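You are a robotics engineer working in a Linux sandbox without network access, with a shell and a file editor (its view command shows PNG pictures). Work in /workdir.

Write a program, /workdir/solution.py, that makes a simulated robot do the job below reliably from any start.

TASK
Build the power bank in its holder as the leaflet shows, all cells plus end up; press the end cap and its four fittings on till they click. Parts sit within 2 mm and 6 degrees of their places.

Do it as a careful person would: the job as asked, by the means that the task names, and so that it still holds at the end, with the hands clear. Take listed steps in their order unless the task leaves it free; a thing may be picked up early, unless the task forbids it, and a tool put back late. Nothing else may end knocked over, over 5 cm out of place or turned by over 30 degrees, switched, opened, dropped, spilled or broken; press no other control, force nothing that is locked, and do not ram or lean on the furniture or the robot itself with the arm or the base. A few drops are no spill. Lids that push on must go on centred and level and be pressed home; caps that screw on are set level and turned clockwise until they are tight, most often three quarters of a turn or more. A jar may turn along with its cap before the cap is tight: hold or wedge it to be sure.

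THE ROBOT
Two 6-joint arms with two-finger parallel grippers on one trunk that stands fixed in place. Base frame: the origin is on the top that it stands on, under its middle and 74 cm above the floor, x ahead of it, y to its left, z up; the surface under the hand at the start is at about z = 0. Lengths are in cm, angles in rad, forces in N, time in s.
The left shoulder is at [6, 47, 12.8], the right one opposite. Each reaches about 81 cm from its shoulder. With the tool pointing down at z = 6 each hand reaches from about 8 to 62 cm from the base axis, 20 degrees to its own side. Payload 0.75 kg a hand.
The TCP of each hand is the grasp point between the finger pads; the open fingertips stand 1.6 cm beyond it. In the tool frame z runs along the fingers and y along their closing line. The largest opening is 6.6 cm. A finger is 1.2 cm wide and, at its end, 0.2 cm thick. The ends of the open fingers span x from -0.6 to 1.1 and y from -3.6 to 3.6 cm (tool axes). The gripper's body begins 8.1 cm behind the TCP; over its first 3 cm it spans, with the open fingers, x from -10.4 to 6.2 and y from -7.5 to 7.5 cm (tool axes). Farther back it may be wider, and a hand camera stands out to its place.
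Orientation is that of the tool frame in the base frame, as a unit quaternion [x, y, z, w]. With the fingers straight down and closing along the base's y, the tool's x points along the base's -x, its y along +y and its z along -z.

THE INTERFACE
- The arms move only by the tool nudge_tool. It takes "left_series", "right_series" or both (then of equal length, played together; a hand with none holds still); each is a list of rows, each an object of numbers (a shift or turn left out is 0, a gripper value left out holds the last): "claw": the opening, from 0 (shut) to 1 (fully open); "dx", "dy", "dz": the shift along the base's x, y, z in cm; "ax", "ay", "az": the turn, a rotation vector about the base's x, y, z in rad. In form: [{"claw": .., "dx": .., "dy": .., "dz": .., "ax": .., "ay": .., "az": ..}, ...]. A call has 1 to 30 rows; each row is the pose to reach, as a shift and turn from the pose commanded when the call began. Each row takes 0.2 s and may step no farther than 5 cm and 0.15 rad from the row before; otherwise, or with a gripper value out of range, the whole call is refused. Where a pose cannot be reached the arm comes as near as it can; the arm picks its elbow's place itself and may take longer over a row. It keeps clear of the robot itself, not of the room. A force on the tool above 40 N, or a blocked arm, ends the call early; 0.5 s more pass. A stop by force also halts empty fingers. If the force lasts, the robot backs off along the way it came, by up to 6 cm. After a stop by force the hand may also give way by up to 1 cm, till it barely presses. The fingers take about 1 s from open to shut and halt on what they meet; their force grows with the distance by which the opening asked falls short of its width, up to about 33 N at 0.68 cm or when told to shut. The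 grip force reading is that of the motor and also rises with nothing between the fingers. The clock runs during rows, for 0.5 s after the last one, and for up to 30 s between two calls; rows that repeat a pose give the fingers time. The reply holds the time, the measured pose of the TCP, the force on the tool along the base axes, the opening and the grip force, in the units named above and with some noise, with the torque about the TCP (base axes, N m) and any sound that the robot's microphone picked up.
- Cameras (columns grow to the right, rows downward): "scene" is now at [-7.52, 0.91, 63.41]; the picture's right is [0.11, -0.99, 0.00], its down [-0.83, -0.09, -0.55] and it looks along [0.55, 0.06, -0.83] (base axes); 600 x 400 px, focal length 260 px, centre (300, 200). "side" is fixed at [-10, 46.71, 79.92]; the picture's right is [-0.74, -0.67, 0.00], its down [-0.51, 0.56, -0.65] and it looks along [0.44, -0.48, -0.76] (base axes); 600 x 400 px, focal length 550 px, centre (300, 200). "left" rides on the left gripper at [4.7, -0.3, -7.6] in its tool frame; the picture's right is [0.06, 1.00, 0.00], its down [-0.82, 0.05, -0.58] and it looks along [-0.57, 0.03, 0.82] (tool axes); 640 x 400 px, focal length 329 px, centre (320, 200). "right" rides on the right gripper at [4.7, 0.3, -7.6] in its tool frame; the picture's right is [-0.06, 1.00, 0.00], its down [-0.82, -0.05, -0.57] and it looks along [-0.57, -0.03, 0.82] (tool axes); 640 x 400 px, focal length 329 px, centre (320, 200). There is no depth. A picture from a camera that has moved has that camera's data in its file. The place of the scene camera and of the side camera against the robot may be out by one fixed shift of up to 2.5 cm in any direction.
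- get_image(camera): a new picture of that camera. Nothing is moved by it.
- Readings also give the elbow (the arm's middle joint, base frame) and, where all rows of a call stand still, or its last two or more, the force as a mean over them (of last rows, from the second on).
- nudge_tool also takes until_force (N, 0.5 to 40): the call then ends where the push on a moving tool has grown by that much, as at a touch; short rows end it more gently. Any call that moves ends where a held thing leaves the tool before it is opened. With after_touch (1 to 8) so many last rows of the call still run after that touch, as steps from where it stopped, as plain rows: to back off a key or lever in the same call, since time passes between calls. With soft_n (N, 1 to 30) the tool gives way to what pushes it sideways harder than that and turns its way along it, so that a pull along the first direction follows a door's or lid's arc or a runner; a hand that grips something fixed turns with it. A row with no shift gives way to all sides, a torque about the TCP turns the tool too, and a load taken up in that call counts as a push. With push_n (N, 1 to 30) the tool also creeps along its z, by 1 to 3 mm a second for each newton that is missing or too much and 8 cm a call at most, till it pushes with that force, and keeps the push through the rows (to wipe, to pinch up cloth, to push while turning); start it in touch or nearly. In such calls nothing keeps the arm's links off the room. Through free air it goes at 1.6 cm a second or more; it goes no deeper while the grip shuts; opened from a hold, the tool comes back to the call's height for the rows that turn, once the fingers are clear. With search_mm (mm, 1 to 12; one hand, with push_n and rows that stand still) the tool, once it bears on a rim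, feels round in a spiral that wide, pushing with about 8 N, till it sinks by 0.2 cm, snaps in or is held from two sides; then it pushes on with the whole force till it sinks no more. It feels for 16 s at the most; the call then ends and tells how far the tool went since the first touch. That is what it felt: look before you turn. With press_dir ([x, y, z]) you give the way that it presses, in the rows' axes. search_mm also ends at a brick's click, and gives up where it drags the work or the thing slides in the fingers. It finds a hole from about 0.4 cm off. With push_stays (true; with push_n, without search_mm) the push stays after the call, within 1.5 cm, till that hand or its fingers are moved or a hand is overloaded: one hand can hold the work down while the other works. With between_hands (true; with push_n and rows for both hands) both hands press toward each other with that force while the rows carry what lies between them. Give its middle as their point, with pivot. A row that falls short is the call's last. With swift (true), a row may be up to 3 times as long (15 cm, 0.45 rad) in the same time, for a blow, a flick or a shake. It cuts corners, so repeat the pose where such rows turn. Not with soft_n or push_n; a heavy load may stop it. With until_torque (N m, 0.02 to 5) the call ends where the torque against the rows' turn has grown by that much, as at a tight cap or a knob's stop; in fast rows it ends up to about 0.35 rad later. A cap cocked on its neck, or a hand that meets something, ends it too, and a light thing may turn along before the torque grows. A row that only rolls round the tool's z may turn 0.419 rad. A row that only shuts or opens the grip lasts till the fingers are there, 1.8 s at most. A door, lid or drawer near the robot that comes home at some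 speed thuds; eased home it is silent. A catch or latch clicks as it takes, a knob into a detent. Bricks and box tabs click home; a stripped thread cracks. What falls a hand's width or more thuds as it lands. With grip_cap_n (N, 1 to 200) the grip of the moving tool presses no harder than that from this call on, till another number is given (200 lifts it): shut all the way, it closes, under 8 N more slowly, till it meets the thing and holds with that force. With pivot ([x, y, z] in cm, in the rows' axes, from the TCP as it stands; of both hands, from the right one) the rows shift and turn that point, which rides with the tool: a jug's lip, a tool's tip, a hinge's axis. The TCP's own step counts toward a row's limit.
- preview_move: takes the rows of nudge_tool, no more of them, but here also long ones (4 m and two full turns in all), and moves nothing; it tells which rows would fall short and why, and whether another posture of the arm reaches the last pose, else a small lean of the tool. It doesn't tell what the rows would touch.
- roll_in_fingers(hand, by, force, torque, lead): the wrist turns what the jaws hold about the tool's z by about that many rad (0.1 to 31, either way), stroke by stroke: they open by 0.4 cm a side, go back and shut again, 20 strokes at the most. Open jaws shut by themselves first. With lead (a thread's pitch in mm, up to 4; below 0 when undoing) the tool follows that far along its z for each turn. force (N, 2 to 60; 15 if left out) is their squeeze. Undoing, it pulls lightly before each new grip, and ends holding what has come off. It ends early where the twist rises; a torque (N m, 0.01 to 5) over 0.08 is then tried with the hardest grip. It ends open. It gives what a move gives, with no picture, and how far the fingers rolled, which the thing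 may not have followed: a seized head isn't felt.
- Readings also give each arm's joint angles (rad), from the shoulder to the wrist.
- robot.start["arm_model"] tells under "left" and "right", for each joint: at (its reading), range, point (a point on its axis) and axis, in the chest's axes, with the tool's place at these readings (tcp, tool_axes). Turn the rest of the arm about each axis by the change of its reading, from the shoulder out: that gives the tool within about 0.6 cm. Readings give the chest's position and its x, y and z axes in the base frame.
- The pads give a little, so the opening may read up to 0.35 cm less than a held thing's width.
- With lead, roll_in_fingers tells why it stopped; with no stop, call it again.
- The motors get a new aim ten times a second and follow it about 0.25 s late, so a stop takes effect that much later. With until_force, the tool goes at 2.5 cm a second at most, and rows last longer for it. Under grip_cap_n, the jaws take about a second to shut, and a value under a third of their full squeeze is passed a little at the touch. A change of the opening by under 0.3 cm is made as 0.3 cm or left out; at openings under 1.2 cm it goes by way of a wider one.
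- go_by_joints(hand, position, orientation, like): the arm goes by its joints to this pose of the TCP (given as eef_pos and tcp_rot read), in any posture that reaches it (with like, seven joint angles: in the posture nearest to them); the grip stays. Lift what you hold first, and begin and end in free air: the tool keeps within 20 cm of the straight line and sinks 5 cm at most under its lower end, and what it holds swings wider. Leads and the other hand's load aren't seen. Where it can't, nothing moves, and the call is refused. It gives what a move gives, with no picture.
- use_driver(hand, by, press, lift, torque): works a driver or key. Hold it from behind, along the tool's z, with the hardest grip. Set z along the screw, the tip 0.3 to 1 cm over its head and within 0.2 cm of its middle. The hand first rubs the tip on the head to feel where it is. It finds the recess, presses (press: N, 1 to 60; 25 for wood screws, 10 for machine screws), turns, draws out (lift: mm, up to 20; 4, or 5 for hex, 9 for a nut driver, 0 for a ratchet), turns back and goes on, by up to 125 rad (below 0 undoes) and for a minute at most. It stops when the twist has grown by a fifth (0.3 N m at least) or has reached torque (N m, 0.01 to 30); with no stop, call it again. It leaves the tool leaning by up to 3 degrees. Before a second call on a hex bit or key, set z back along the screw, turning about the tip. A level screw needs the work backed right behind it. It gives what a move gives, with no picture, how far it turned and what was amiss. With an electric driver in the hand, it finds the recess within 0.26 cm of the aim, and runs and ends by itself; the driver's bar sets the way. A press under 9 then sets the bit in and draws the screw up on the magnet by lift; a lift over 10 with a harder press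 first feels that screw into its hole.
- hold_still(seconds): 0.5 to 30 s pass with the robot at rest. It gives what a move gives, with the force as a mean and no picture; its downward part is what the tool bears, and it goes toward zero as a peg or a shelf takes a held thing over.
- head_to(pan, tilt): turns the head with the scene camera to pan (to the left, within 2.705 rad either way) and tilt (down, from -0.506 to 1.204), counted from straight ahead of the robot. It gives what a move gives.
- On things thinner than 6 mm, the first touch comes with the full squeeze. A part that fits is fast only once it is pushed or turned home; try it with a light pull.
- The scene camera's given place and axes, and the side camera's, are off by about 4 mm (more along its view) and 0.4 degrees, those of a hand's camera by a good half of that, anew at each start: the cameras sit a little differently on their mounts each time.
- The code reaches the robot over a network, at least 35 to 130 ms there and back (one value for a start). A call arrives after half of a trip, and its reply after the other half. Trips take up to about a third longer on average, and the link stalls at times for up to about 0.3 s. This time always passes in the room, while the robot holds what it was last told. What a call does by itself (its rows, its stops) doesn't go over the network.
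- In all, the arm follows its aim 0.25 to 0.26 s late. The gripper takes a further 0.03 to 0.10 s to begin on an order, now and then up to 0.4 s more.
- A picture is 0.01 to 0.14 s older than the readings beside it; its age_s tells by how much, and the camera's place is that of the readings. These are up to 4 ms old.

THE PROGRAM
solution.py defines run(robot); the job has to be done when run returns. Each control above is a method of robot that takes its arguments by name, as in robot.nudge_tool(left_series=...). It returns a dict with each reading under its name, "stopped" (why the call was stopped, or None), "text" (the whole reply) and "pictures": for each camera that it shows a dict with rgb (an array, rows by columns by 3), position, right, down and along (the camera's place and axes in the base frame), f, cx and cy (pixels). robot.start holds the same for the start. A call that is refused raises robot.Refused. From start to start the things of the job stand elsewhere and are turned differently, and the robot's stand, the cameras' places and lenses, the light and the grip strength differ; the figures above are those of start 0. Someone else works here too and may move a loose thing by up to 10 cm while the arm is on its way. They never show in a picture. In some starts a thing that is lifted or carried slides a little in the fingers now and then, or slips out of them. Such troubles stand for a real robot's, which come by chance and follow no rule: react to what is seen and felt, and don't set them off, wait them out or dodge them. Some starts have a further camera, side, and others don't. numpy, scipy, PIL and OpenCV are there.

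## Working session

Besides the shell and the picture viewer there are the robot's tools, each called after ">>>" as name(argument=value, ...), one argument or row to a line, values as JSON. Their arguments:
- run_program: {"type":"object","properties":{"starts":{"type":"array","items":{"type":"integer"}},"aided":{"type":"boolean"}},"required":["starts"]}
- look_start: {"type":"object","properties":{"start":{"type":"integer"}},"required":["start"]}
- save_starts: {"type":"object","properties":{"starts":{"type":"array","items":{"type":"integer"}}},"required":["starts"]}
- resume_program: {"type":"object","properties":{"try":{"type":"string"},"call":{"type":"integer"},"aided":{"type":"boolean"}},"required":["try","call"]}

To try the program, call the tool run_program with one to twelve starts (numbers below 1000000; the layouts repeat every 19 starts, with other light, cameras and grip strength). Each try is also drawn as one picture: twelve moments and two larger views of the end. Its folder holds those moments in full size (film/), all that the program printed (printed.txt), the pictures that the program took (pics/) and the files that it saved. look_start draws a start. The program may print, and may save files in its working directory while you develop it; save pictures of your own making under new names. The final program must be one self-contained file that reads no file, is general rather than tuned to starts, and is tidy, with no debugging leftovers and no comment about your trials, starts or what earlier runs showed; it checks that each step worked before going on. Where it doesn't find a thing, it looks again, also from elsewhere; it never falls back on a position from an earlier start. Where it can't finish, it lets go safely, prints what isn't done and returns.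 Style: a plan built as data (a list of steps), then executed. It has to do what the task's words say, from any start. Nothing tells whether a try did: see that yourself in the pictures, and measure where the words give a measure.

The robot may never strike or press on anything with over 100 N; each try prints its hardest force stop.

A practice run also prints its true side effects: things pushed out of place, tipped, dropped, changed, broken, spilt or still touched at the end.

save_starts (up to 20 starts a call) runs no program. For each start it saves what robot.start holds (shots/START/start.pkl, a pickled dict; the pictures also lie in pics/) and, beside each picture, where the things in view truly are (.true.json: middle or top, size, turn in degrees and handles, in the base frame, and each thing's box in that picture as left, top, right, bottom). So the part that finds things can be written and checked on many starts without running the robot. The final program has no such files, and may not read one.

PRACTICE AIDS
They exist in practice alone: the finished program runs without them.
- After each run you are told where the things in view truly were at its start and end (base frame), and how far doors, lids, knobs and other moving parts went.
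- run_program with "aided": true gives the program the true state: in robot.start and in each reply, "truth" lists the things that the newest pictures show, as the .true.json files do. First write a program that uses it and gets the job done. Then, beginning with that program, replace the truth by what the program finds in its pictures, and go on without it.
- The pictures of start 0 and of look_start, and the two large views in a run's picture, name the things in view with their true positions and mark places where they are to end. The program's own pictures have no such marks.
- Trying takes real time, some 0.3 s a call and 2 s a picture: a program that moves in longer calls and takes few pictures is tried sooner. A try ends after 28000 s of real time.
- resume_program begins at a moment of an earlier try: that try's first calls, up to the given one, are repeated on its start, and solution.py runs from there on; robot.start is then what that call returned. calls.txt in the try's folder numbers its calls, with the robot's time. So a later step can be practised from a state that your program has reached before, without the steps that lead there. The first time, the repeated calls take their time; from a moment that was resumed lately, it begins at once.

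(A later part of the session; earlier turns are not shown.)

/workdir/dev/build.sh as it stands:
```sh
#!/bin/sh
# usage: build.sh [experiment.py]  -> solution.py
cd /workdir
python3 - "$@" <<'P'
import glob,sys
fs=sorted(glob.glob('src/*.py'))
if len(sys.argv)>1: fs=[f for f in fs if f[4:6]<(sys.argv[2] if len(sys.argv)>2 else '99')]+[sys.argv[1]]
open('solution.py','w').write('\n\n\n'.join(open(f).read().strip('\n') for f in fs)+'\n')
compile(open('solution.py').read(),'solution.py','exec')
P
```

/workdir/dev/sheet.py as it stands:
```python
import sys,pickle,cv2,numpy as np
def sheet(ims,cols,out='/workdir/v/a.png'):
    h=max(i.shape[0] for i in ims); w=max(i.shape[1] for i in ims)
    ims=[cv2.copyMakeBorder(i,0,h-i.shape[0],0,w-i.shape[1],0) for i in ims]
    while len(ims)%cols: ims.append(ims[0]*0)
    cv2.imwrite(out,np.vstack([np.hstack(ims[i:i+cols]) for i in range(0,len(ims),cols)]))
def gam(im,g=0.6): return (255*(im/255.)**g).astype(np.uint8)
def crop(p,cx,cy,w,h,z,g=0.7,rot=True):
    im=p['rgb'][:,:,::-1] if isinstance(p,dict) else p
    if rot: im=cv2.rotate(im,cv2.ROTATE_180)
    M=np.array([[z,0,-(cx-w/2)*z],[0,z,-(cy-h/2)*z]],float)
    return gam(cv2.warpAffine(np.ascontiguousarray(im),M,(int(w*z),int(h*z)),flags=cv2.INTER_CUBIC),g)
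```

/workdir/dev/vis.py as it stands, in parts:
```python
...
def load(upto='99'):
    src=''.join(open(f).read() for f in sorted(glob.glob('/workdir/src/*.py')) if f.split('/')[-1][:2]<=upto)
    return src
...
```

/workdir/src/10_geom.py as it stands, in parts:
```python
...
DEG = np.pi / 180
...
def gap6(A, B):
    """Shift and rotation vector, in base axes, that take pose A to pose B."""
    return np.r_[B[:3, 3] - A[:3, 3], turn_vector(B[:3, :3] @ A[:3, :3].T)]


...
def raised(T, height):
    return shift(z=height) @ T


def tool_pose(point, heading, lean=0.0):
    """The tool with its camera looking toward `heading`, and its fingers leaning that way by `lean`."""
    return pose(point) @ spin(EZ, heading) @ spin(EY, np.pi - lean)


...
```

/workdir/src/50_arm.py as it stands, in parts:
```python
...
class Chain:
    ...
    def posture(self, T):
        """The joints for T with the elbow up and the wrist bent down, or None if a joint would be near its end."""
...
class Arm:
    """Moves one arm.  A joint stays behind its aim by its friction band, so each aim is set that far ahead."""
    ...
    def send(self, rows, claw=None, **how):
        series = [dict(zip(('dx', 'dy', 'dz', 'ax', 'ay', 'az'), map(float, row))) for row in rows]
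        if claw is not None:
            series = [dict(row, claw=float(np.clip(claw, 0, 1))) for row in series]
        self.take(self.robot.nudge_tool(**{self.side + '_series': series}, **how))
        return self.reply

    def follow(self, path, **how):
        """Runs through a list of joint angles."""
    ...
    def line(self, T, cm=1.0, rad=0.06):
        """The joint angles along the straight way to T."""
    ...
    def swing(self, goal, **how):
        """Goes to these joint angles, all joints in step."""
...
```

>>> run_program(
  starts=[0,1,2],
)

```text
start 0: the program ran to its end; ended at 173 s after 132 calls; force stops 0; side effects: none; picture: runs/011_start0/film.png
truly, at the start (base frame, cm): purple cell middle [17.3, 20.2, 0.9], turned 93.0 degrees; purple cell middle [6.2, 8.7, 3.3], turned -2.0 degrees; purple cell middle [22.1, 12.0, 3.6], turned 53.0 degrees; purple cell middle [53.1, 27.0, 0.9], turned -90.0 degrees; purple cell middle [32.0, 16.0, 3.9], turned -90.0 degrees; purple cell middle [32.0, 11.8, 3.9], turned -90.0 degrees; orange cell spacer middle [33.1, 31.6, 1.0], turned -105.0 degrees; contact strip middle [45.8, 23.5, 1.1], turned -92.0 degrees; green charge board middle [39.8, 7.5, 1.4], turned -88.0 degrees; charge gauge middle [45.8, 7.5, 1.3], turned -90.0 degrees; blue aluminium sleeve middle [42.8, -7.0, 3.8], turned -66.0 degrees; white end cap middle [37.8, -21.5, 1.5], turned -90.0 degrees; rubber port cover middle [20.4, 4.5, 0.9], turned -1.0 degrees; rubber port cover middle [17.5, -0.7, 0.6], turned -4.0 degrees; red power button middle [27.9, -20.4, 0.9], turned -126.0 degrees; yellow torch lens middle [23.5, -3.5, 0.9], turned -32.0 degrees
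truly, at the end (base frame, cm): purple cell middle [17.3, 20.2, 0.9], turned 93.0 degrees; purple cell middle [6.2, 8.7, 3.3], turned -2.0 degrees; purple cell middle [22.1, 12.0, 3.6], turned 53.0 degrees; purple cell middle [53.1, 27.0, 0.9], turned -90.0 degrees; purple cell middle [32.0, 16.0, 3.9], turned -90.0 degrees; purple cell middle [32.0, 11.8, 3.9], turned -90.0 degrees; orange cell spacer middle [33.1, 31.6, 1.0], turned -105.0 degrees; contact strip middle [45.8, 23.5, 1.1], turned -92.0 degrees; green charge board middle [39.8, 7.5, 1.4], turned -88.0 degrees; charge gauge middle [45.8, 7.5, 1.3], turned -90.0 degrees; blue aluminium sleeve middle [42.8, -7.0, 3.8], turned -66.0 degrees; white end cap middle [37.8, -21.5, 1.5], turned -90.0 degrees; rubber port cover middle [20.4, 4.5, 0.9], turned -1.0 degrees; rubber port cover middle [17.5, -0.7, 0.6], turned -4.0 degrees; red power button middle [27.9, -20.4, 0.9], turned -126.0 degrees; yellow torch lens middle [23.5, -3.5, 0.9], turned -32.0 degrees
t: 172.4
left_eef_pos: [25.48, 40.24, 22.66]
left_tcp_rot: [-0.005, 1.0, 0.002, 0.009]
left_force: [2.0, 0.0, -0.4]
left_moment: [-0.01, -0.01, -0.02]
left_width: 6.61
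left_grip_force: 0.2
left_joint angles: [0.342, -0.518, 0.0, 2.063, -0.009, 1.583, 0.353]
left_elbow: [-3.11, 50.29, 41.79]
right_eef_pos: [26.02, -40.06, 22.39]
right_tcp_rot: [-0.001, 1.0, -0.001, 0.006]
right_force: [8.3, 3.7, 3.6]
right_moment: [0.2, -0.3, 0.0]
right_width: 6.61
right_grip_force: 0.1
right_joint angles: [0.34, -0.496, 0.0, 2.056, -0.005, 1.571, 0.339]
right_elbow: [-2.49, -49.99, 42.0]
right joints allow a turn about the tool's z of: [2.618, -3.316]
chest position: [-0.0, 0.01, 12.8]
chest axes: [[1.0, 0.0, 0.0], [0.0, 1.0, 0.0], [0.0, 0.0, 1.0]]
head pan, tilt: [0.106, 0.983]

start 1: the program ran to its end; ended at 169 s after 133 calls; force stops 0; side effects: none; picture: runs/011_start1/film.png
truly, at the start (base frame, cm): purple cell middle [14.9, 21.8, 3.3], turned 129.0 degrees; purple cell middle [18.1, 19.8, 0.9], turned 99.0 degrees; purple cell middle [26.6, 16.8, 3.9], turned -90.0 degrees; purple cell middle [43.8, 41.5, 0.9], turned -4.0 degrees; purple cell middle [32.0, 21.0, 3.9], turned -90.0 degrees; purple cell middle [32.0, 16.8, 3.9], turned -90.0 degrees; orange cell spacer middle [33.5, 37.1, 1.0], turned -36.0 degrees; contact strip middle [45.8, 28.5, 1.1], turned -92.0 degrees; green charge board middle [39.8, 12.5, 1.4], turned -88.0 degrees; charge gauge middle [45.8, 12.5, 1.3], turned -90.0 degrees; blue aluminium sleeve middle [44.6, -12.7, 3.8], turned -115.0 degrees; white end cap middle [37.8, -16.5, 1.5], turned -90.0 degrees; rubber port cover middle [22.0, -9.3, 0.9], turned -102.0 degrees; rubber port cover middle [26.3, -17.3, 0.9], turned 107.0 degrees; red power button middle [20.8, -17.8, 0.6], turned -90.0 degrees; yellow torch lens middle [21.1, 9.7, 0.6], turned -138.0 degrees
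truly, at the end (base frame, cm): purple cell middle [14.9, 21.8, 3.3], turned 129.0 degrees; purple cell middle [18.1, 19.8, 0.9], turned 99.0 degrees; purple cell middle [26.6, 16.8, 3.9], turned -90.0 degrees; purple cell middle [43.8, 41.5, 0.9], turned -4.0 degrees; purple cell middle [32.0, 21.0, 3.9], turned -90.0 degrees; purple cell middle [32.0, 16.8, 3.9], turned -90.0 degrees; orange cell spacer middle [33.5, 37.1, 1.0], turned -36.0 degrees; contact strip middle [45.8, 28.5, 1.1], turned -92.0 degrees; green charge board middle [39.8, 12.5, 1.4], turned -88.0 degrees; charge gauge middle [45.8, 12.5, 1.3], turned -90.0 degrees; blue aluminium sleeve middle [44.6, -12.7, 3.8], turned -115.0 degrees; white end cap middle [37.8, -16.5, 1.5], turned -90.0 degrees; rubber port cover middle [22.0, -9.3, 0.9], turned -102.0 degrees; rubber port cover middle [26.3, -17.3, 0.9], turned 107.0 degrees; red power button middle [20.8, -17.8, 0.6], turned -90.0 degrees; yellow torch lens middle [21.1, 9.7, 0.6], turned -138.0 degrees
t: 168.8
left_eef_pos: [25.7, 40.28, 22.35]
left_tcp_rot: [-0.003, 1.0, 0.001, 0.005]
left_force: [1.4, -0.1, 0.7]
left_moment: [0.0, 0.01, -0.01]
left_width: 6.6
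left_grip_force: 0.1
left_joint angles: [0.333, -0.506, 0.0, 2.063, -0.005, 1.576, 0.339]
left_elbow: [-2.8, 50.11, 41.89]
right_eef_pos: [25.97, -40.09, 22.29]
right_tcp_rot: [0.002, 1.0, 0.001, 0.005]
right_force: [9.5, 3.5, 4.8]
right_moment: [0.11, -0.27, 0.01]
right_width: 6.6
right_grip_force: 0.0
right_joint angles: [0.335, -0.497, 0.0, 2.059, -0.002, 1.569, 0.339]
right_elbow: [-2.61, -50.01, 42.0]
right joints allow a turn about the tool's z of: [2.618, -3.316]
chest position: [-0.01, 0.02, 12.79]
chest axes: [[1.0, 0.0, 0.0], [0.0, 1.0, 0.0], [0.0, 0.0, 1.0]]
head pan, tilt: [0.223, 0.93]

start 2: the program ran to its end; ended at 158 s after 132 calls; force stops 0; side effects: none; picture: runs/011_start2/film.png
truly, at the start (base frame, cm): purple cell middle [26.6, 20.2, 3.9], turned -90.0 degrees; purple cell middle [18.2, 15.3, 0.9], turned 89.0 degrees; purple cell middle [19.5, 6.9, 3.3], turned 161.0 degrees; purple cell middle [49.2, 21.9, 3.6], turned -107.0 degrees; purple cell middle [32.0, 16.0, 3.9], turned -90.0 degrees; purple cell middle [32.0, 11.8, 3.9], turned -90.0 degrees; orange cell spacer middle [25.2, 25.6, 1.0], turned 8.0 degrees; contact strip middle [45.8, 23.5, 1.1], turned -92.0 degrees; green charge board middle [39.8, 7.5, 1.4], turned -88.0 degrees; charge gauge middle [45.8, 7.5, 1.3], turned -90.0 degrees; blue aluminium sleeve middle [44.0, -9.6, 3.8], turned -89.0 degrees; white end cap middle [37.8, -21.5, 1.5], turned -90.0 degrees; rubber port cover middle [13.9, -23.9, 0.6], turned 63.0 degrees; rubber port cover middle [26.2, -19.2, 0.9], turned -81.0 degrees; red power button middle [27.4, -26.2, 0.9], turned 174.0 degrees; yellow torch lens middle [19.2, -12.9, 0.6], turned 11.0 degrees
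truly, at the end (base frame, cm): purple cell middle [26.6, 20.2, 3.9], turned -90.0 degrees; purple cell middle [18.2, 15.3, 0.9], turned 89.0 degrees; purple cell middle [19.5, 6.9, 3.3], turned 161.0 degrees; purple cell middle [49.2, 21.9, 3.6], turned -107.0 degrees; purple cell middle [32.0, 16.0, 3.9], turned -90.0 degrees; purple cell middle [32.0, 11.8, 3.9], turned -90.0 degrees; orange cell spacer middle [25.2, 25.6, 1.0], turned 8.0 degrees; contact strip middle [45.8, 23.5, 1.1], turned -92.0 degrees; green charge board middle [39.8, 7.5, 1.4], turned -88.0 degrees; charge gauge middle [45.8, 7.5, 1.3], turned -90.0 degrees; blue aluminium sleeve middle [44.0, -9.6, 3.8], turned -89.0 degrees; white end cap middle [37.8, -21.5, 1.5], turned -90.0 degrees; rubber port cover middle [13.9, -23.9, 0.6], turned 63.0 degrees; rubber port cover middle [26.2, -19.2, 0.9], turned -81.0 degrees; red power button middle [27.4, -26.2, 0.9], turned 174.0 degrees; yellow torch lens middle [19.2, -12.9, 0.6], turned 11.0 degrees
t: 157.9
left_eef_pos: [25.59, 40.16, 22.4]
left_tcp_rot: [-0.003, 1.0, 0.0, 0.004]
left_force: [0.5, -0.5, 0.1]
left_moment: [0.0, 0.02, -0.06]
left_width: 6.59
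left_grip_force: 0.1
left_joint angles: [0.339, -0.508, 0.0, 2.063, -0.002, 1.578, 0.344]
left_elbow: [-2.89, 50.11, 41.89]
right_eef_pos: [25.84, -40.09, 22.58]
right_tcp_rot: [0.002, 1.0, -0.003, 0.004]
right_force: [9.1, 5.0, 3.6]
right_moment: [0.2, -0.35, 0.05]
right_width: 6.59
right_grip_force: 0.1
right_joint angles: [0.342, -0.497, 0.0, 2.051, -0.007, 1.583, 0.346]
right_elbow: [-2.61, -50.11, 41.99]
right joints allow a turn about the tool's z of: [2.618, -3.316]
chest position: [-0.01, -0.01, 12.78]
chest axes: [[1.0, 0.0, 0.0], [0.0, 1.0, 0.0], [0.0, 0.0, 1.0]]
head pan, tilt: [0.037, 1.005]
```

```bash
cd /workdir; cat > dev/an3.py <<'E'
import pickle,numpy as np,sys
np.set_printoptions(precision=1,suppress=True,linewidth=200)
L=pickle.load(open(sys.argv[1]+'/log.pkl','rb'))
for s,k,h,q0,qd,q1,s0,s1,g,F,M in L:
    if k in eval(sys.argv[2]): print(s[0],k,'%4.1f'%h,'want',(qd-q0)*1e3,'ds',(s1-s0)*1e3,'over',(q1-qd)*1e3,'err mm',g[:3]*10,g[3:]*1e3)
E
python3 dev/an3.py runs/011_start0 "(1,2,3)"
```

```text
l 1  2.5 want [  1.4 -15.7  46.2   1.3 -58.2  -6.7] ds [  0.   0.  12.   7. -14.  -7.] over [ 2.5  0.5 -1.2 -1.7 -9.5  1.1] err mm [-0.3 -2.3  0.6] [-9.2 -4.4 -0.8]
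l 1  1.8 want [ -2.5   2.5  19.8   2.3 -12.   -2.9] ds [-4.4 28.   0.   0.   0.   0. ] over [ 1.3 -4.1  5.2 -0.6 -0.5  1.4] err mm [-0.9  0.9  0.4] [ 0.8 -0.  -0. ]
l 1  1.3 want [ -1.3   6.5   7.5   1.1 -14.7  -2.7] ds [0. 0. 0. 0. 0. 0.] over [ 1.1 -7.3  5.6  0.3 -4.8  0.8] err mm [-0.7  0.2  2.2] [-6.2 -1.4  0.2]
l 1  0.9 want [-1.1  9.4  4.3  0.1 -7.3 -1.9] ds [0. 0. 0. 0. 0. 0.] over [-1.3 -9.6  1.5  0.8 -2.5 -1.3] err mm [0.6 0.  4.8] [-10.4  -2.8   0.4]
l 1  0.5 want [ 1.3 11.9  8.2 -0.4 -9.4  0.2] ds [4.4 0.  0.  0.  0.  0. ] over [ 0.6 -1.4 -2.3  1.4 -1.   0.3] err mm [-0.3 -0.9  1.6] [-4.8  0.  -0. ]
l 1  0.1 want [ -0.6   3.9  11.7  -0.9 -10.9  -1.4] ds [-4.4  0.   0.  -7.   0.   0. ] over [ 0.9 -2.5  4.8 -7.2 -0.8  2.9] err mm [ 0.5  1.2 -0.4] [ 3.6 -5.6  0.7]
l 1 -0.4 want [ -0.9   5.8   6.6   7.8 -13.9  -4.3] ds [0. 0. 0. 7. 0. 0.] over [-2.1  2.5 -6.8  1.8  8.9 -0.7] err mm [0.7 0.2 0.6] [3.8 3.  1. ]
l 1 -1.0 want [  2.1   1.8  20.   -1.1 -26.4  -1. ] ds [ 4.4  0.   0.  -7.   0.   0. ] over [ -2.1  -0.5   5.2   7.2  -6.1 -10.7] err mm [-0.1  0.  -1.1] [-3.4  3.5 -6.2]
l 2  2.5 want [ -3.   -4.5  42.9  -1.9 -55.2 -13.5] ds [  0.   0.   0.  -7. -14.   0.] over [-3.8 -0.2 -3.9 -0.8 -0.7 -4.8] err mm [2.3 0.  1.4] [-3.6 -4.4 -0.8]
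l 2  1.8 want [  3.8   5.   20.4   2.2 -20.5   1.3] ds [ 4.4 28.   0.   7.   0.   7. ] over [-1.4 -5.3  9.9  0.5 -8.6  6.1] err mm [ 0.1  1.1 -0.4] [-3.4 -0.3  8.6]
l 2  1.3 want [ 1.4  9.   1.5  0.6 -6.4 -8.6] ds [ 0.  0.  0.  0.  0. -7.] over [ 0.7 -9.4  4.9  2.3 -3.4 -4.3] err mm [-1.   0.2  3.1] [-7.8 -3.4 -3.8]
l 2  0.9 want [-0.7 12.6  3.9 -1.4 -8.5  2.3] ds [-4.4  0.   0.  -7.   0.   7. ] over [ 0.1 -4.8 -2.7 -7.1  1.   3.2] err mm [1.2 0.2 3. ] [-2.  -8.4  1.1]
l 2  0.5 want [ -0.1   8.1  11.3   8.  -12.9  -5.2] ds [ 0.  0.  0.  7.  0. -7.] over [ 1.  -2.9  3.6 -0.  -4.9  6.3] err mm [-0.4 -0.2  0.4] [-3.4 -0.7  5.8]
l 2  0.1 want [-1.   6.4  4.9  1.  -7.  -8.3] ds [0. 0. 0. 0. 0. 0.] over [-0.6  0.9 -1.  10.   5.4 -6.8] err mm [-1.7 -0.2 -0.1] [-0.6  9.4 -4.1]
l 2 -0.4 want [  0.6   3.6  11.3  -8.8 -20.1   4.2] ds [ 4.4  0.   0.  -7.   0.   7. ] over [ 0.8  3.9 -6.5 -6.4  6.8 -3.2] err mm [ 0.7  0.  -0.2] [ 6.6 -3.7 -6.6]
l 2 -1.0 want [ -0.8   1.9  18.5   8.  -24.3   0.1] ds [-4.4  0.   0.   7.   0.   0. ] over [ 0.1 -1.   5.   3.6 -4.5  3.7] err mm [-0.8  0.1 -0.9] [-2.   3.5  5.2]
l 3  2.5 want [  0.3  -9.4  43.7   7.6 -55.   -7.3] ds [  0.   0.  12.   7. -14.  -7.] over [ 1.7 -0.3 -5.7  0.8 -4.1 -2.7] err mm [ 0.2 -2.3  2.3] [-9.2 -4.8 -3.7]
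l 3  1.8 want [ -1.7   5.   22.3   0.5 -17.1  -0.4] ds [-4.4 28.   0.   0.   0.   0. ] over [ 0.6 -7.1 12.4  4.  -5.7 -1.4] err mm [-1.8  1.5 -0.4] [-2.   2.8 -0.4]
l 3  1.3 want [-0.6 10.7 -1.  -3.  -9.3 -0.8] ds [  0.   0. -12.  -7.   0.   0.] over [-2.7 -8.2 -2.9 -0.2  4.  -4.6] err mm [1.2 0.7 4.8] [-6.2 -4.6 -2.2]
l 3  0.9 want [  2.7  11.3  11.8   1.  -15.9   2.8] ds [ 4.4  0.  12.   7.   0.   7. ] over [-0.5 -3.2 -2.4  1.7  0.9  6.5] err mm [ 0.2 -0.4  2.4] [-5.   0.9  7. ]
l 3  0.5 want [  0.5   6.5  11.1  -0.8 -12.8  -8.3] ds [ 0.  0.  0. -7.  0. -7.] over [ 2.2  0.5  0.9 -6.2 -2.1  7. ] err mm [ 0.1 -0.  -0.6] [ 2.2 -3.8  3.4]
l 3  0.1 want [-2.2  2.9  7.6  7.  -9.8 -8.8] ds [-4.4  0.   0.   7.   0.   0. ] over [ 2.3 -0.9 -1.6 -3.8 -0.1 -1.9] err mm [-0.2 -0.5  0.9] [-0.6 -4.9 -5.1]
l 3 -0.4 want [ -2.3   5.4  12.    4.9 -14.6  -0.4] ds [0. 0. 0. 0. 0. 0.] over [-1.6 -1.5  3.3  7.  -2.1 -7.4] err mm [-0.5  0.2 -0.1] [-3.4  3.8 -3.4]
l 3 -1.0 want [  1.6   7.2   8.8  -5.7 -15.4   4.6] ds [ 4.4  0.   0.  -7.   0.   7. ] over [-1.2 -1.   1.9 -4.9  0.7  3.6] err mm [ 1.   1.3 -0.3] [ 3.6 -2.4  3.2]
r 1  2.5 want [ -0.2  -0.9  42.2   3.9 -52.2  -8.5] ds [  0. -28.  12.   7. -14.  -7.] over [ 1.   2.2 -9.8  2.1 -3.5  5. ] err mm [0.7 3.  2.4] [10.6 -2.3 -4.6]
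r 1  1.8 want [ -1.    1.   28.   -1.  -17.8  -8.1] ds [-4.4 28.   0.  -7.   0.   0. ] over [-2.3 -0.   8.5 -4.9 -5.4 -9.1] err mm [ 1.5 -1.8 -2.8] [-5.2 -5.1  6.5]
r 1  1.3 want [ 2.3  2.6  4.   5.7 -9.6  6.9] ds [4.4 0.  0.  7.  0.  7. ] over [-0.9 -0.5 -1.6  6.4  3.3 -2.2] err mm [-0.7  0.2  0.8] [2.  5.6 0.7]
r 1  0.9 want [  0.9   2.8  11.3  -5.7 -15.3   0.4] ds [ 0.  0.  0. -7.  0.  0.] over [-0.4  0.9 -0.4  3.2 -1.1  4.3] err mm [-0.1  0.5 -0.2] [ 2.   3.5 -5.2]
r 1  0.5 want [  0.4   1.6   9.9  -2.5 -10.8  -6.1] ds [ 0.  0.  0.  0.  0. -7.] over [ 1.7  1.2 -1.9 -5.   2.4  1.9] err mm [-0.  -0.  -0.2] [-3.8 -3.   1. ]
r 1  0.1 want [ -1.7   1.4  11.2   5.7 -14.1  -3.7] ds [-4.4  0.   0.   7.   0.   0. ] over [-0.1 -0.4  1.2  3.6 -3.1 -2.8] err mm [-0.3  0.6 -0. ] [3.6 1.2 1.6]
r 1 -0.4 want [  0.1   3.9  10.   -2.7 -11.5   0.6] ds [ 0.  0.  0. -7.  0.  7.] over [ 0.3 -0.2 -2.3 -5.3  3.9  5.2] err mm [ 0.6 -0.5  0.6] [-3.6 -2.4 -3.2]
r 1 -1.0 want [ -0.3   4.8  15.3   6.4 -21.2  -7.9] ds [ 0.  0.  0.  7.  0. -7.] over [-0.  -2.7  3.3  2.6 -3.2  4.5] err mm [-0.4  0.1  0.5] [ 3.4  2.1 -5.4]
r 2  2.5 want [  2.4  -1.3  45.4   1.7 -55.9   0.9] ds [  0.   0.   0.   7. -14.   0.] over [ 2.7 -1.2 -0.4 -1.8  0.5  2. ] err mm [-1.   0.3  0.7] [ 0.4 -1.6  1.2]
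r 2  1.8 want [ -2.7   6.   17.    2.9 -21.7  -4.6] ds [-4.4 28.   0.   0.   0.  -7. ] over [ 2.5 -6.8  7.3 -1.6 -8.  -0.3] err mm [-1.  -0.1  1.2] [ 6.2 -4.6  2.2]
r 2  1.3 want [-2.5 10.5  4.1  2.4 -7.  -1.6] ds [0. 0. 0. 0. 0. 0.] over [-1.1 -4.7  1.8  2.  -3.  -4.6] err mm [0.2 0.  1.9] [ 6.2 -1.8  2.6]
r 2  0.9 want [ 1.1  7.9  7.1 -1.3 -8.9  3.1] ds [ 4.4  0.   0.  -7.   0.   7. ] over [-1.   3.  -4.6 -0.2  4.   5.1] err mm [ 0.6  0.2 -0.1] [-2.2  2.1 -5.4]
r 2  0.5 want [  1.    0.3  13.3   0.9 -15.9  -6.6] ds [ 0.  0.  0.  7.  0. -7.] over [ 2.9 -1.2  1.  -2.3 -1.3  6.6] err mm [-1.   0.3  0.3] [ 0.6 -1.  -3. ]
r 2  0.1 want [ -2.9   4.7   7.5   3.1 -10.5  -8.1] ds [-4.4  0.   0.   0.   0.   0. ] over [ 1.5  0.7 -0.1 -2.9 -0.9 -3.2] err mm [-0.2  0.2 -0.3] [-0.8 -3.5  5.2]
r 2 -0.4 want [ -1.5   3.8  10.5   3.8 -13.9   1.2] ds [0. 0. 0. 0. 0. 7.] over [-2.  -1.2  1.7  2.7  0.  -5.9] err mm [ 0.3 -0.6  0.1] [0.6 1.  3. ]
r 2 -1.0 want [  2.    6.9  10.3  -1.5 -17.6   3.6] ds [ 4.4  0.   0.  -7.   0.   0. ] over [-1.9 -0.4  1.   2.  -0.5  0. ] err mm [ 0.5 -0.4 -0.1] [ 0.6  1.8 -2.6]
r 3  2.5 want [ -0.5  -2.2  47.8   1.6 -60.4 -10.5] ds [  0.   0.   0.   7. -14.  -7.] over [ 3.4 -2.  -1.1 -4.5  1.  -0.5] err mm [-0.7  0.3  1.2] [ 0.6 -4.9  5.1]
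r 3  1.8 want [ -3.4   7.9  17.    5.7 -22.6  -2. ] ds [-4.4 28.   0.   0.   0.   0. ] over [-1.7 -9.4  6.8  4.  -8.8 -2.1] err mm [ 0.1 -0.2  2.5] [12.  -1.2 -1.6]
r 3  1.3 want [ 1.7 13.9  4.2 -3.1 -6.6  0.3] ds [ 4.4  0.   0.  -7.   0.   0. ] over [ 0.9 -6.2  6.3 -4.9 -4.1 -0.2] err mm [ 0.1 -1.1  0.8] [ 2.  -6.   2.1]
r 3  0.9 want [-0.9  9.9  2.3  5.7 -8.2 -1.3] ds [-4.4  0.   0.   7.   0.   0. ] over [ 0.6  6.1 -3.3 -0.6  8.6  2.6] err mm [-0.5 -0.6 -2.1] [-10.8   4.4  -0.8]
r 3  0.5 want [ -0.6  -2.2  11.7   1.4 -20.9  -4.1] ds [  0. -28.   0.   0.   0.   0.] over [-2.9  1.4 -3.   7.2 -4.2 -4.7] err mm [0.8 1.6 0.7] [ 7.8  3.  -1. ]
r 3  0.1 want [ 2.9  2.7 11.2 -6.4 -8.   3.1] ds [ 4.4 28.   0.  -7.   0.   7. ] over [ 0.9 -3.5  6.6 -9.6 -5.8  4.6] err mm [ 0.9 -1.2 -0.5] [-0.8 -8.4 -1.1]
r 3 -0.4 want [-0.9  8.8  3.4 10.7 -9.5 -6.6] ds [-4.4  0.   0.   7.   0.  -7. ] over [ 0.6  0.8 -3.4  1.9  8.8  0.4] err mm [-0.9 -0.4  0.4] [-5.   4.2  0.6]
r 3 -1.0 want [ -0.6   5.9  15.1  -0.5 -27.1  -2.8] ds [ 0.  0.  0. -7.  0.  0.] over [-2.9 -1.3 -0.8  3.4 -1.9 -7.4] err mm [1.  0.4 1. ] [ 4.8 -0.4  2.8]
```

```bash
cd /workdir; cat > dev/an3.py <<'E'
import pickle,numpy as np,sys,cv2
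np.set_printoptions(precision=1,suppress=True,linewidth=200)
im=np.full((3*260,6*260,3),255,np.uint8)
for r,st in enumerate((0,1,2)):
    L=pickle.load(open(sys.argv[1]+'_start%d/log.pkl'%st,'rb'))
    E=np.array([l[8] for l in L if l[2]<1]); print(st,'rms mm',(E[:,:3]*10).std(0).round(2),(E[:,3:]*1e3).std(0))
    for i in range(0,len(L),8):
        B=L[i:i+8]
        a=np.cumsum([(l[4]+l[7])-(l[3]+l[6]) for l in B],0); q=np.array([l[5] for l in B])
        lead=a-q; lead-=(lead[2:].max(0)+lead[2:].min(0))/2
        dq=np.array([l[5]-l[3] for l in B])
        for j in range(6):
            cv2.line(im,(j*260,r*260+130),(j*260+260,r*260+130),(200,200,200)); cv2.line(im,(j*260+130,r*260),(j*260+130,r*260+260),(200,200,200))
            for k in range(2,8):
                cv2.circle(im,(int(j*260+130+np.clip(dq[k,j]*6e3,-125,125)),int(r*260+130-lead[k,j]*1e4)),2,(255,0,0) if B[0][0]=='left' else (0,0,255),-1)
cv2.imwrite('v/a.png',im)
E
python3 dev/an3.py runs/011; sed -n 1,80p runs/010_start0/printed.txt | cut -c1-150 | head -70
```

```text
0 rms mm [0.7 0.6 1.6] [4.2 3.8 3.6]
1 rms mm [0.7 0.6 1.3] [3.4 3.3 3. ]
2 rms mm [0.7 0.8 2.1] [4.3 3.7 3.6]
```

View /workdir/v/a.png

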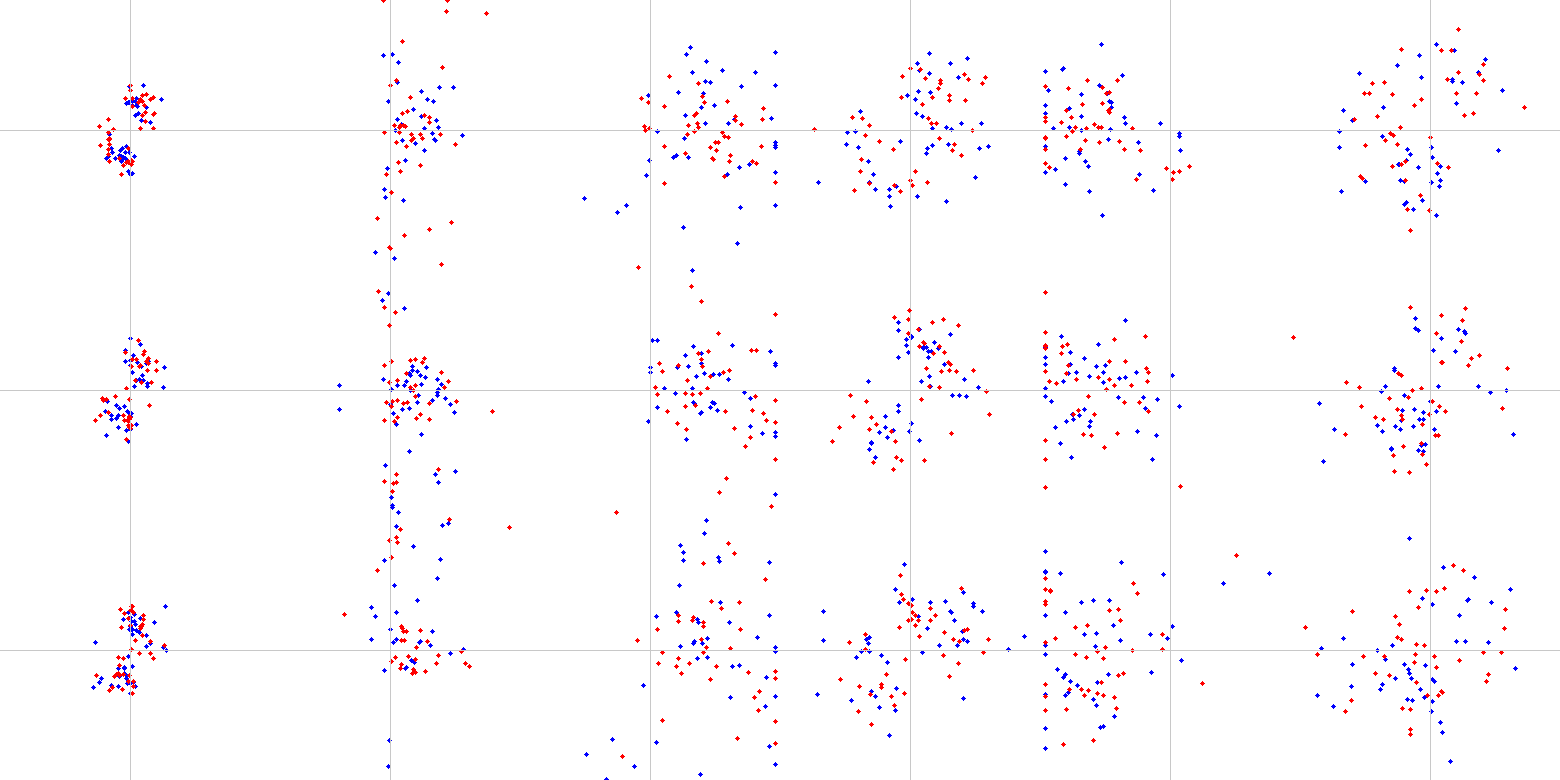

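```bash
cd /workdir; cat > dev/x_servo2.py <<'E'
import pickle
np.set_printoptions(precision=2,suppress=True,linewidth=200)
def run(robot):
    a=Arm(robot,'right'); log={}
    T=tool_pose((30,-2,14),np.pi/2,15*DEG)
    def R(x=0,y=0,z=0,ax=0,ay=0,az=0): return np.array([x,y,z,ax,ay,az],float)
    def series(name,rows,n=12):
        a.swing(a.chain.posture(raised(T,4))); a.follow(a.line(T,1.0))
        out=[]
        for i in range(n):
            r=rows(i) if callable(rows) else rows
            a.send(r); out.append((r[-1],a.q,a.read,a.reply['right_force'],a.reply['right_moment'],a.reply['right_joint angles'],a.reply['t']))
        log[name]=out
    series('same',[R(z=1.5),R(z=3),R(z=3),R(z=2),R(z=1),R()])
    s=R(x=.03,az=.002)
    series('big',[s+R(z=z) for z in (1.5,3,3,2,1,0)])
    series('big+hold',[s+R(z=z) for z in (1.5,3,3,2,1,0,0,0,0,0)])
    series('bigfine',[s+R(z=z) for z in (1.5,3,3,2,1.5,1,.8,.6,.4,.2,0)])
    series('desc.4',[R(z=-.4)])
    series('desc.4 s',[s+R(z=-.4)])
    series('desc.4 s 2rows',[s+R(z=-.2),s+R(z=-.4)])
    series('desc.4 s hold',[s+R(z=-.4)]*5)
    series('desc.4 s wiggle',[s+R(z=-.4,x=k) for k in (0,.2,-.2,.15,-.15,0)])
    pickle.dump(log,open('log.pkl','wb'))
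E
dev/build.sh dev/x_servo2.py; cat > dev/an4.py <<'E'
from vis import *
exec(load('10'))
np.set_printoptions(precision=1,suppress=True,linewidth=200)
L=pickle.load(open(sys.argv[1]+'/log.pkl','rb'))
for k,o in L.items():
    g=np.array([gap6(o[0][2],x[2]) for x in o]); c=np.cumsum([x[0] for x in o],0); c-=c[0]
    print(k)
    for j,n,f in ((0,'x',10),(1,'y',10),(2,'z',10),(3,'ax',1e3),(4,'ay',1e3),(5,'az',1e3)): print('   ',n,(g-c)[:,j]*f)
E
```

```text
(no output)
```

>>> run_program(
  starts=[0],
)

```text
start 0: the program ran to its end; ended at 217 s after 126 calls; force stops 0; side effects: none; picture: runs/012_start0/film.png
truly, at the start (base frame, cm): purple cell middle [17.3, 20.2, 0.9], turned 93.0 degrees; purple cell middle [6.2, 8.7, 3.3], turned -2.0 degrees; purple cell middle [22.1, 12.0, 3.6], turned 53.0 degrees; purple cell middle [53.1, 27.0, 0.9], turned -90.0 degrees; purple cell middle [32.0, 16.0, 3.9], turned -90.0 degrees; purple cell middle [32.0, 11.8, 3.9], turned -90.0 degrees; orange cell spacer middle [33.1, 31.6, 1.0], turned -105.0 degrees; contact strip middle [45.8, 23.5, 1.1], turned -92.0 degrees; green charge board middle [39.8, 7.5, 1.4], turned -88.0 degrees; charge gauge middle [45.8, 7.5, 1.3], turned -90.0 degrees; blue aluminium sleeve middle [42.8, -7.0, 3.8], turned -66.0 degrees; white end cap middle [37.8, -21.5, 1.5], turned -90.0 degrees; rubber port cover middle [20.4, 4.5, 0.9], turned -1.0 degrees; rubber port cover middle [17.5, -0.7, 0.6], turned -4.0 degrees; red power button middle [27.9, -20.4, 0.9], turned -126.0 degrees; yellow torch lens middle [23.5, -3.5, 0.9], turned -32.0 degrees
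truly, at the end (base frame, cm): purple cell middle [17.3, 20.2, 0.9], turned 93.0 degrees; purple cell middle [6.2, 8.7, 3.3], turned -2.0 degrees; purple cell middle [22.1, 12.0, 3.6], turned 53.0 degrees; purple cell middle [53.1, 27.0, 0.9], turned -90.0 degrees; purple cell middle [32.0, 16.0, 3.9], turned -90.0 degrees; purple cell middle [32.0, 11.8, 3.9], turned -90.0 degrees; orange cell spacer middle [33.1, 31.6, 1.0], turned -105.0 degrees; contact strip middle [45.8, 23.5, 1.1], turned -92.0 degrees; green charge board middle [39.8, 7.5, 1.4], turned -88.0 degrees; charge gauge middle [45.8, 7.5, 1.3], turned -90.0 degrees; blue aluminium sleeve middle [42.8, -7.0, 3.8], turned -66.0 degrees; white end cap middle [37.8, -21.5, 1.5], turned -90.0 degrees; rubber port cover middle [20.4, 4.5, 0.9], turned -1.0 degrees; rubber port cover middle [17.5, -0.7, 0.6], turned -4.0 degrees; red power button middle [27.9, -20.4, 0.9], turned -126.0 degrees; yellow torch lens middle [23.5, -3.5, 0.9], turned -32.0 degrees
```

```bash
cd /workdir; python3 dev/an4.py runs/012_start0
```

```text
same
    x [ 0.  -0.7 -0.7 -0.5  0.1 -0.7 -0.9 -0.7 -0.8 -0.9 -1.  -0.9]
    y [ 0.  -0.8 -0.9 -0.4  0.1 -0.8 -0.7 -0.8 -0.8 -0.7 -0.8 -0.7]
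    z [0.  0.2 0.9 1.4 3.  1.8 2.5 3.  3.7 3.5 3.8 4.6]
    ax [ 0.  -1.4  0.   3.   5.8  4.2  2.8  3.   5.8  5.8  5.8  7.2]
    ay [ 0.   1.4  0.  -3.  -3.  -1.4 -3.2 -3.  -2.6 -3.4 -3.  -1.6]
    az [ 0.   0.2  0.   1.   1.1 -0.2  2.4  1.  -1.7  3.9  1.1  1.2]
big
    x [0.  0.8 0.9 0.7 0.2 0.6 1.5 0.4 1.7 1.5 1.7 1.4]
    y [ 0.   0.6  0.9  0.4  0.1  0.4  1.5 -0.2  0.6  0.4  0.2  0.4]
    z [ 0.   0.5  0.7  0.3 -0.2 -0.6  1.4 -2.2 -0.1 -1.3  0.   0.3]
    ax [ 0.   1.4  1.4  0.  -0.2  1.4  2.8 -4.4  2.8 -0.  -0.2 -0. ]
    ay [ 0.  -1.4 -1.4  0.4  1.5  0.3 -1.1  3.3 -1.9  1.3 -4.5 -4.7]
    az [ 0.  -2.2 -4.2 -8.8  2.2 -1.4 -3.6 -6.4 -2.  -6.4 -7.8 -8.4]
big+hold
    x [ 0.  -0.1  0.6  0.1 -0.3 -0.2  0.2  0.9  0.1 -0.6 -0.2 -0.4]
    y [ 0.  -0.2 -0.1 -0.6 -0.6 -0.2 -0.6  0.6  0.3 -0.5 -0.7 -0.1]
    z [ 0.  -0.3  0.4  1.1  1.3  1.5  1.3  4.6  3.   1.1  2.   3. ]
    ax [ 0.  -0.   3.   2.8  1.4  4.2  2.8  8.6 10.   5.8  7.2  8.6]
    ay [ 0.   0.4 -2.6 -0.4  0.7 -2.1 -1.5 -4.1 -3.  -1.6 -0.6 -2.7]
    az [ 0.  -4.8 -5.8 -3.2 -2.2 -4.6 -0.8 -4.6 -3.6 -5.4 -4.4 -1. ]
bigfine
    x [ 0.  -1.   0.2  0.4  0.5  0.2 -0.3 -0.3 -0.1 -0.8  0.4 -0.2]
    y [0.  0.3 0.4 0.4 0.1 0.3 0.  0.  0.9 0.4 0.2 0.6]
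    z [0.  1.4 2.5 1.8 1.9 2.4 1.5 1.  2.2 1.5 1.4 2.4]
    ax [0.  4.2 5.6 8.4 4.2 4.2 1.2 5.7 6.9 5.5 7.1 8.5]
    ay [0.  5.9 7.7 4.5 3.1 3.1 2.9 3.1 1.6 2.6 1.7 3.1]
    az [ 0.   7.4  2.8  3.2  1.  -1.  -1.6  5.   4.2  5.2 -1.2 -3. ]
desc.4
    x [ 0.  -0.3 -0.6 -0.8 -1.  -0.9 -0.8 -0.8 -0.8 -0.4 -0.8 -1.3]
    y [ 0.  -0.3 -0.9 -0.9 -0.9 -1.1 -1.1 -0.8 -0.5 -0.1 -0.2 -0.6]
    z [ 0.   0.1  0.1  0.4 -0.1  0.1  0.4  0.4  0.5  0.6  0.1  0.7]
    ax [0.  1.4 2.8 1.4 1.4 1.4 1.4 1.4 1.4 1.4 1.4 1.4]
    ay [ 0.  -1.4  0.4 -1.4 -1.4 -1.4 -1.4 -1.4 -1.4 -1.4 -1.4 -1.4]
    az [ 0.  -0.2 -2.8 -0.2 -0.2 -0.2 -0.2 -0.2 -0.2 -0.2 -0.2 -0.2]
desc.4 s
    x [ 0.  -0.6 -0.6 -0.6 -0.6 -0.6 -0.9 -0.5 -0.5 -0.8 -1.3 -1.3]
    y [0.  0.3 0.8 0.9 1.  1.3 0.9 0.8 1.  0.9 1.5 1.6]
    z [0.  0.9 3.7 3.2 1.8 3.5 2.6 1.3 1.5 1.7 1.5 2.4]
    ax [0.  0.  5.8 4.4 4.6 4.6 4.4 4.4 4.6 4.4 3.  6. ]
    ay [ 0.   0.  -3.  -1.6 -5.4 -5.7 -5.9 -5.9 -5.7 -5.9 -2.9 -3.1]
    az [ 0.  -2.  -3.  -4.8 -0.2  0.6  0.  -2.  -5.4 -6.   1.   0.4]
desc.4 s 2rows
    x [ 0.  -0.7 -0.6 -0.7 -1.  -0.4 -0.1 -0.9 -0.2 -0.  -0.2 -0.7]
    y [0.  0.4 1.2 1.4 1.  0.6 1.2 0.7 1.3 1.1 1.5 1. ]
    z [0.  1.1 4.2 4.2 4.9 4.3 4.5 4.  4.4 4.1 4.7 4.9]
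    ax [ 0.   3.  10.2  8.6  8.6  8.6  8.6  8.5  8.7  8.5  8.5  9.9]
    ay [ 0.  -0.9 -2.9 -4.1 -4.1 -4.1 -4.1  0.4  0.2  0.4  0.4 -5. ]
    az [ 0.   5.   7.1  3.5  1.5 -0.5 -2.5  4.6  4.   0.6 -1.4  4.5]
desc.4 s hold
    x [ 0.  -0.5 -0.7 -1.  -1.3 -1.8 -2.  -2.4 -2.8 -2.5 -3.  -2.5]
    y [ 0.   0.1  0.  -0.3  0.1 -0.3 -0.3 -0.4  0.3  0.  -0.6 -0.7]
    z [ 0.   1.7  2.8  4.8  8.   8.5 10.1 12.  15.4 17.2 17.5 17.7]
    ax [ 0.   4.4  5.8  8.6 11.4 12.8 15.8 20.  22.8 27.2 27.2 30.2]
    ay [  0.   -1.6  -3.   -3.   -7.3  -8.7 -11.3 -12.7 -11.5 -13.1 -13.1 -15.7]
    az [ 0.  -0.8 -3.  -5.   3.9  1.7 -2.1 -4.3  5.3  4.5  2.5 -1.2]
desc.4 s wiggle
    x [ 0.  -0.4 -0.7 -0.7 -1.  -0.2 -0.2 -0.8 -0.7 -0.3 -0.7 -1.2]
    y [ 0.  -0.3  0.2  0.4 -0.1  0.3  0.2 -0.8 -0.1 -0.6 -0.2 -0.6]
    z [0.  1.1 1.  2.  1.8 1.7 2.  0.6 1.  0.9 1.8 0.9]
    ax [0.  1.6 3.  3.  1.7 1.7 1.7 1.7 5.9 6.1 8.9 5.9]
    ay [ 0.  -1.6 -6.1 -6.1 -5.8 -3.  -3.  -3.  -5.4 -5.6 -5.6 -5.4]
    az [ 0.  -0.8 -0.5 -2.5  4.1  2.5  0.5 -1.5  4.7  4.1  2.1 -1.3]
```

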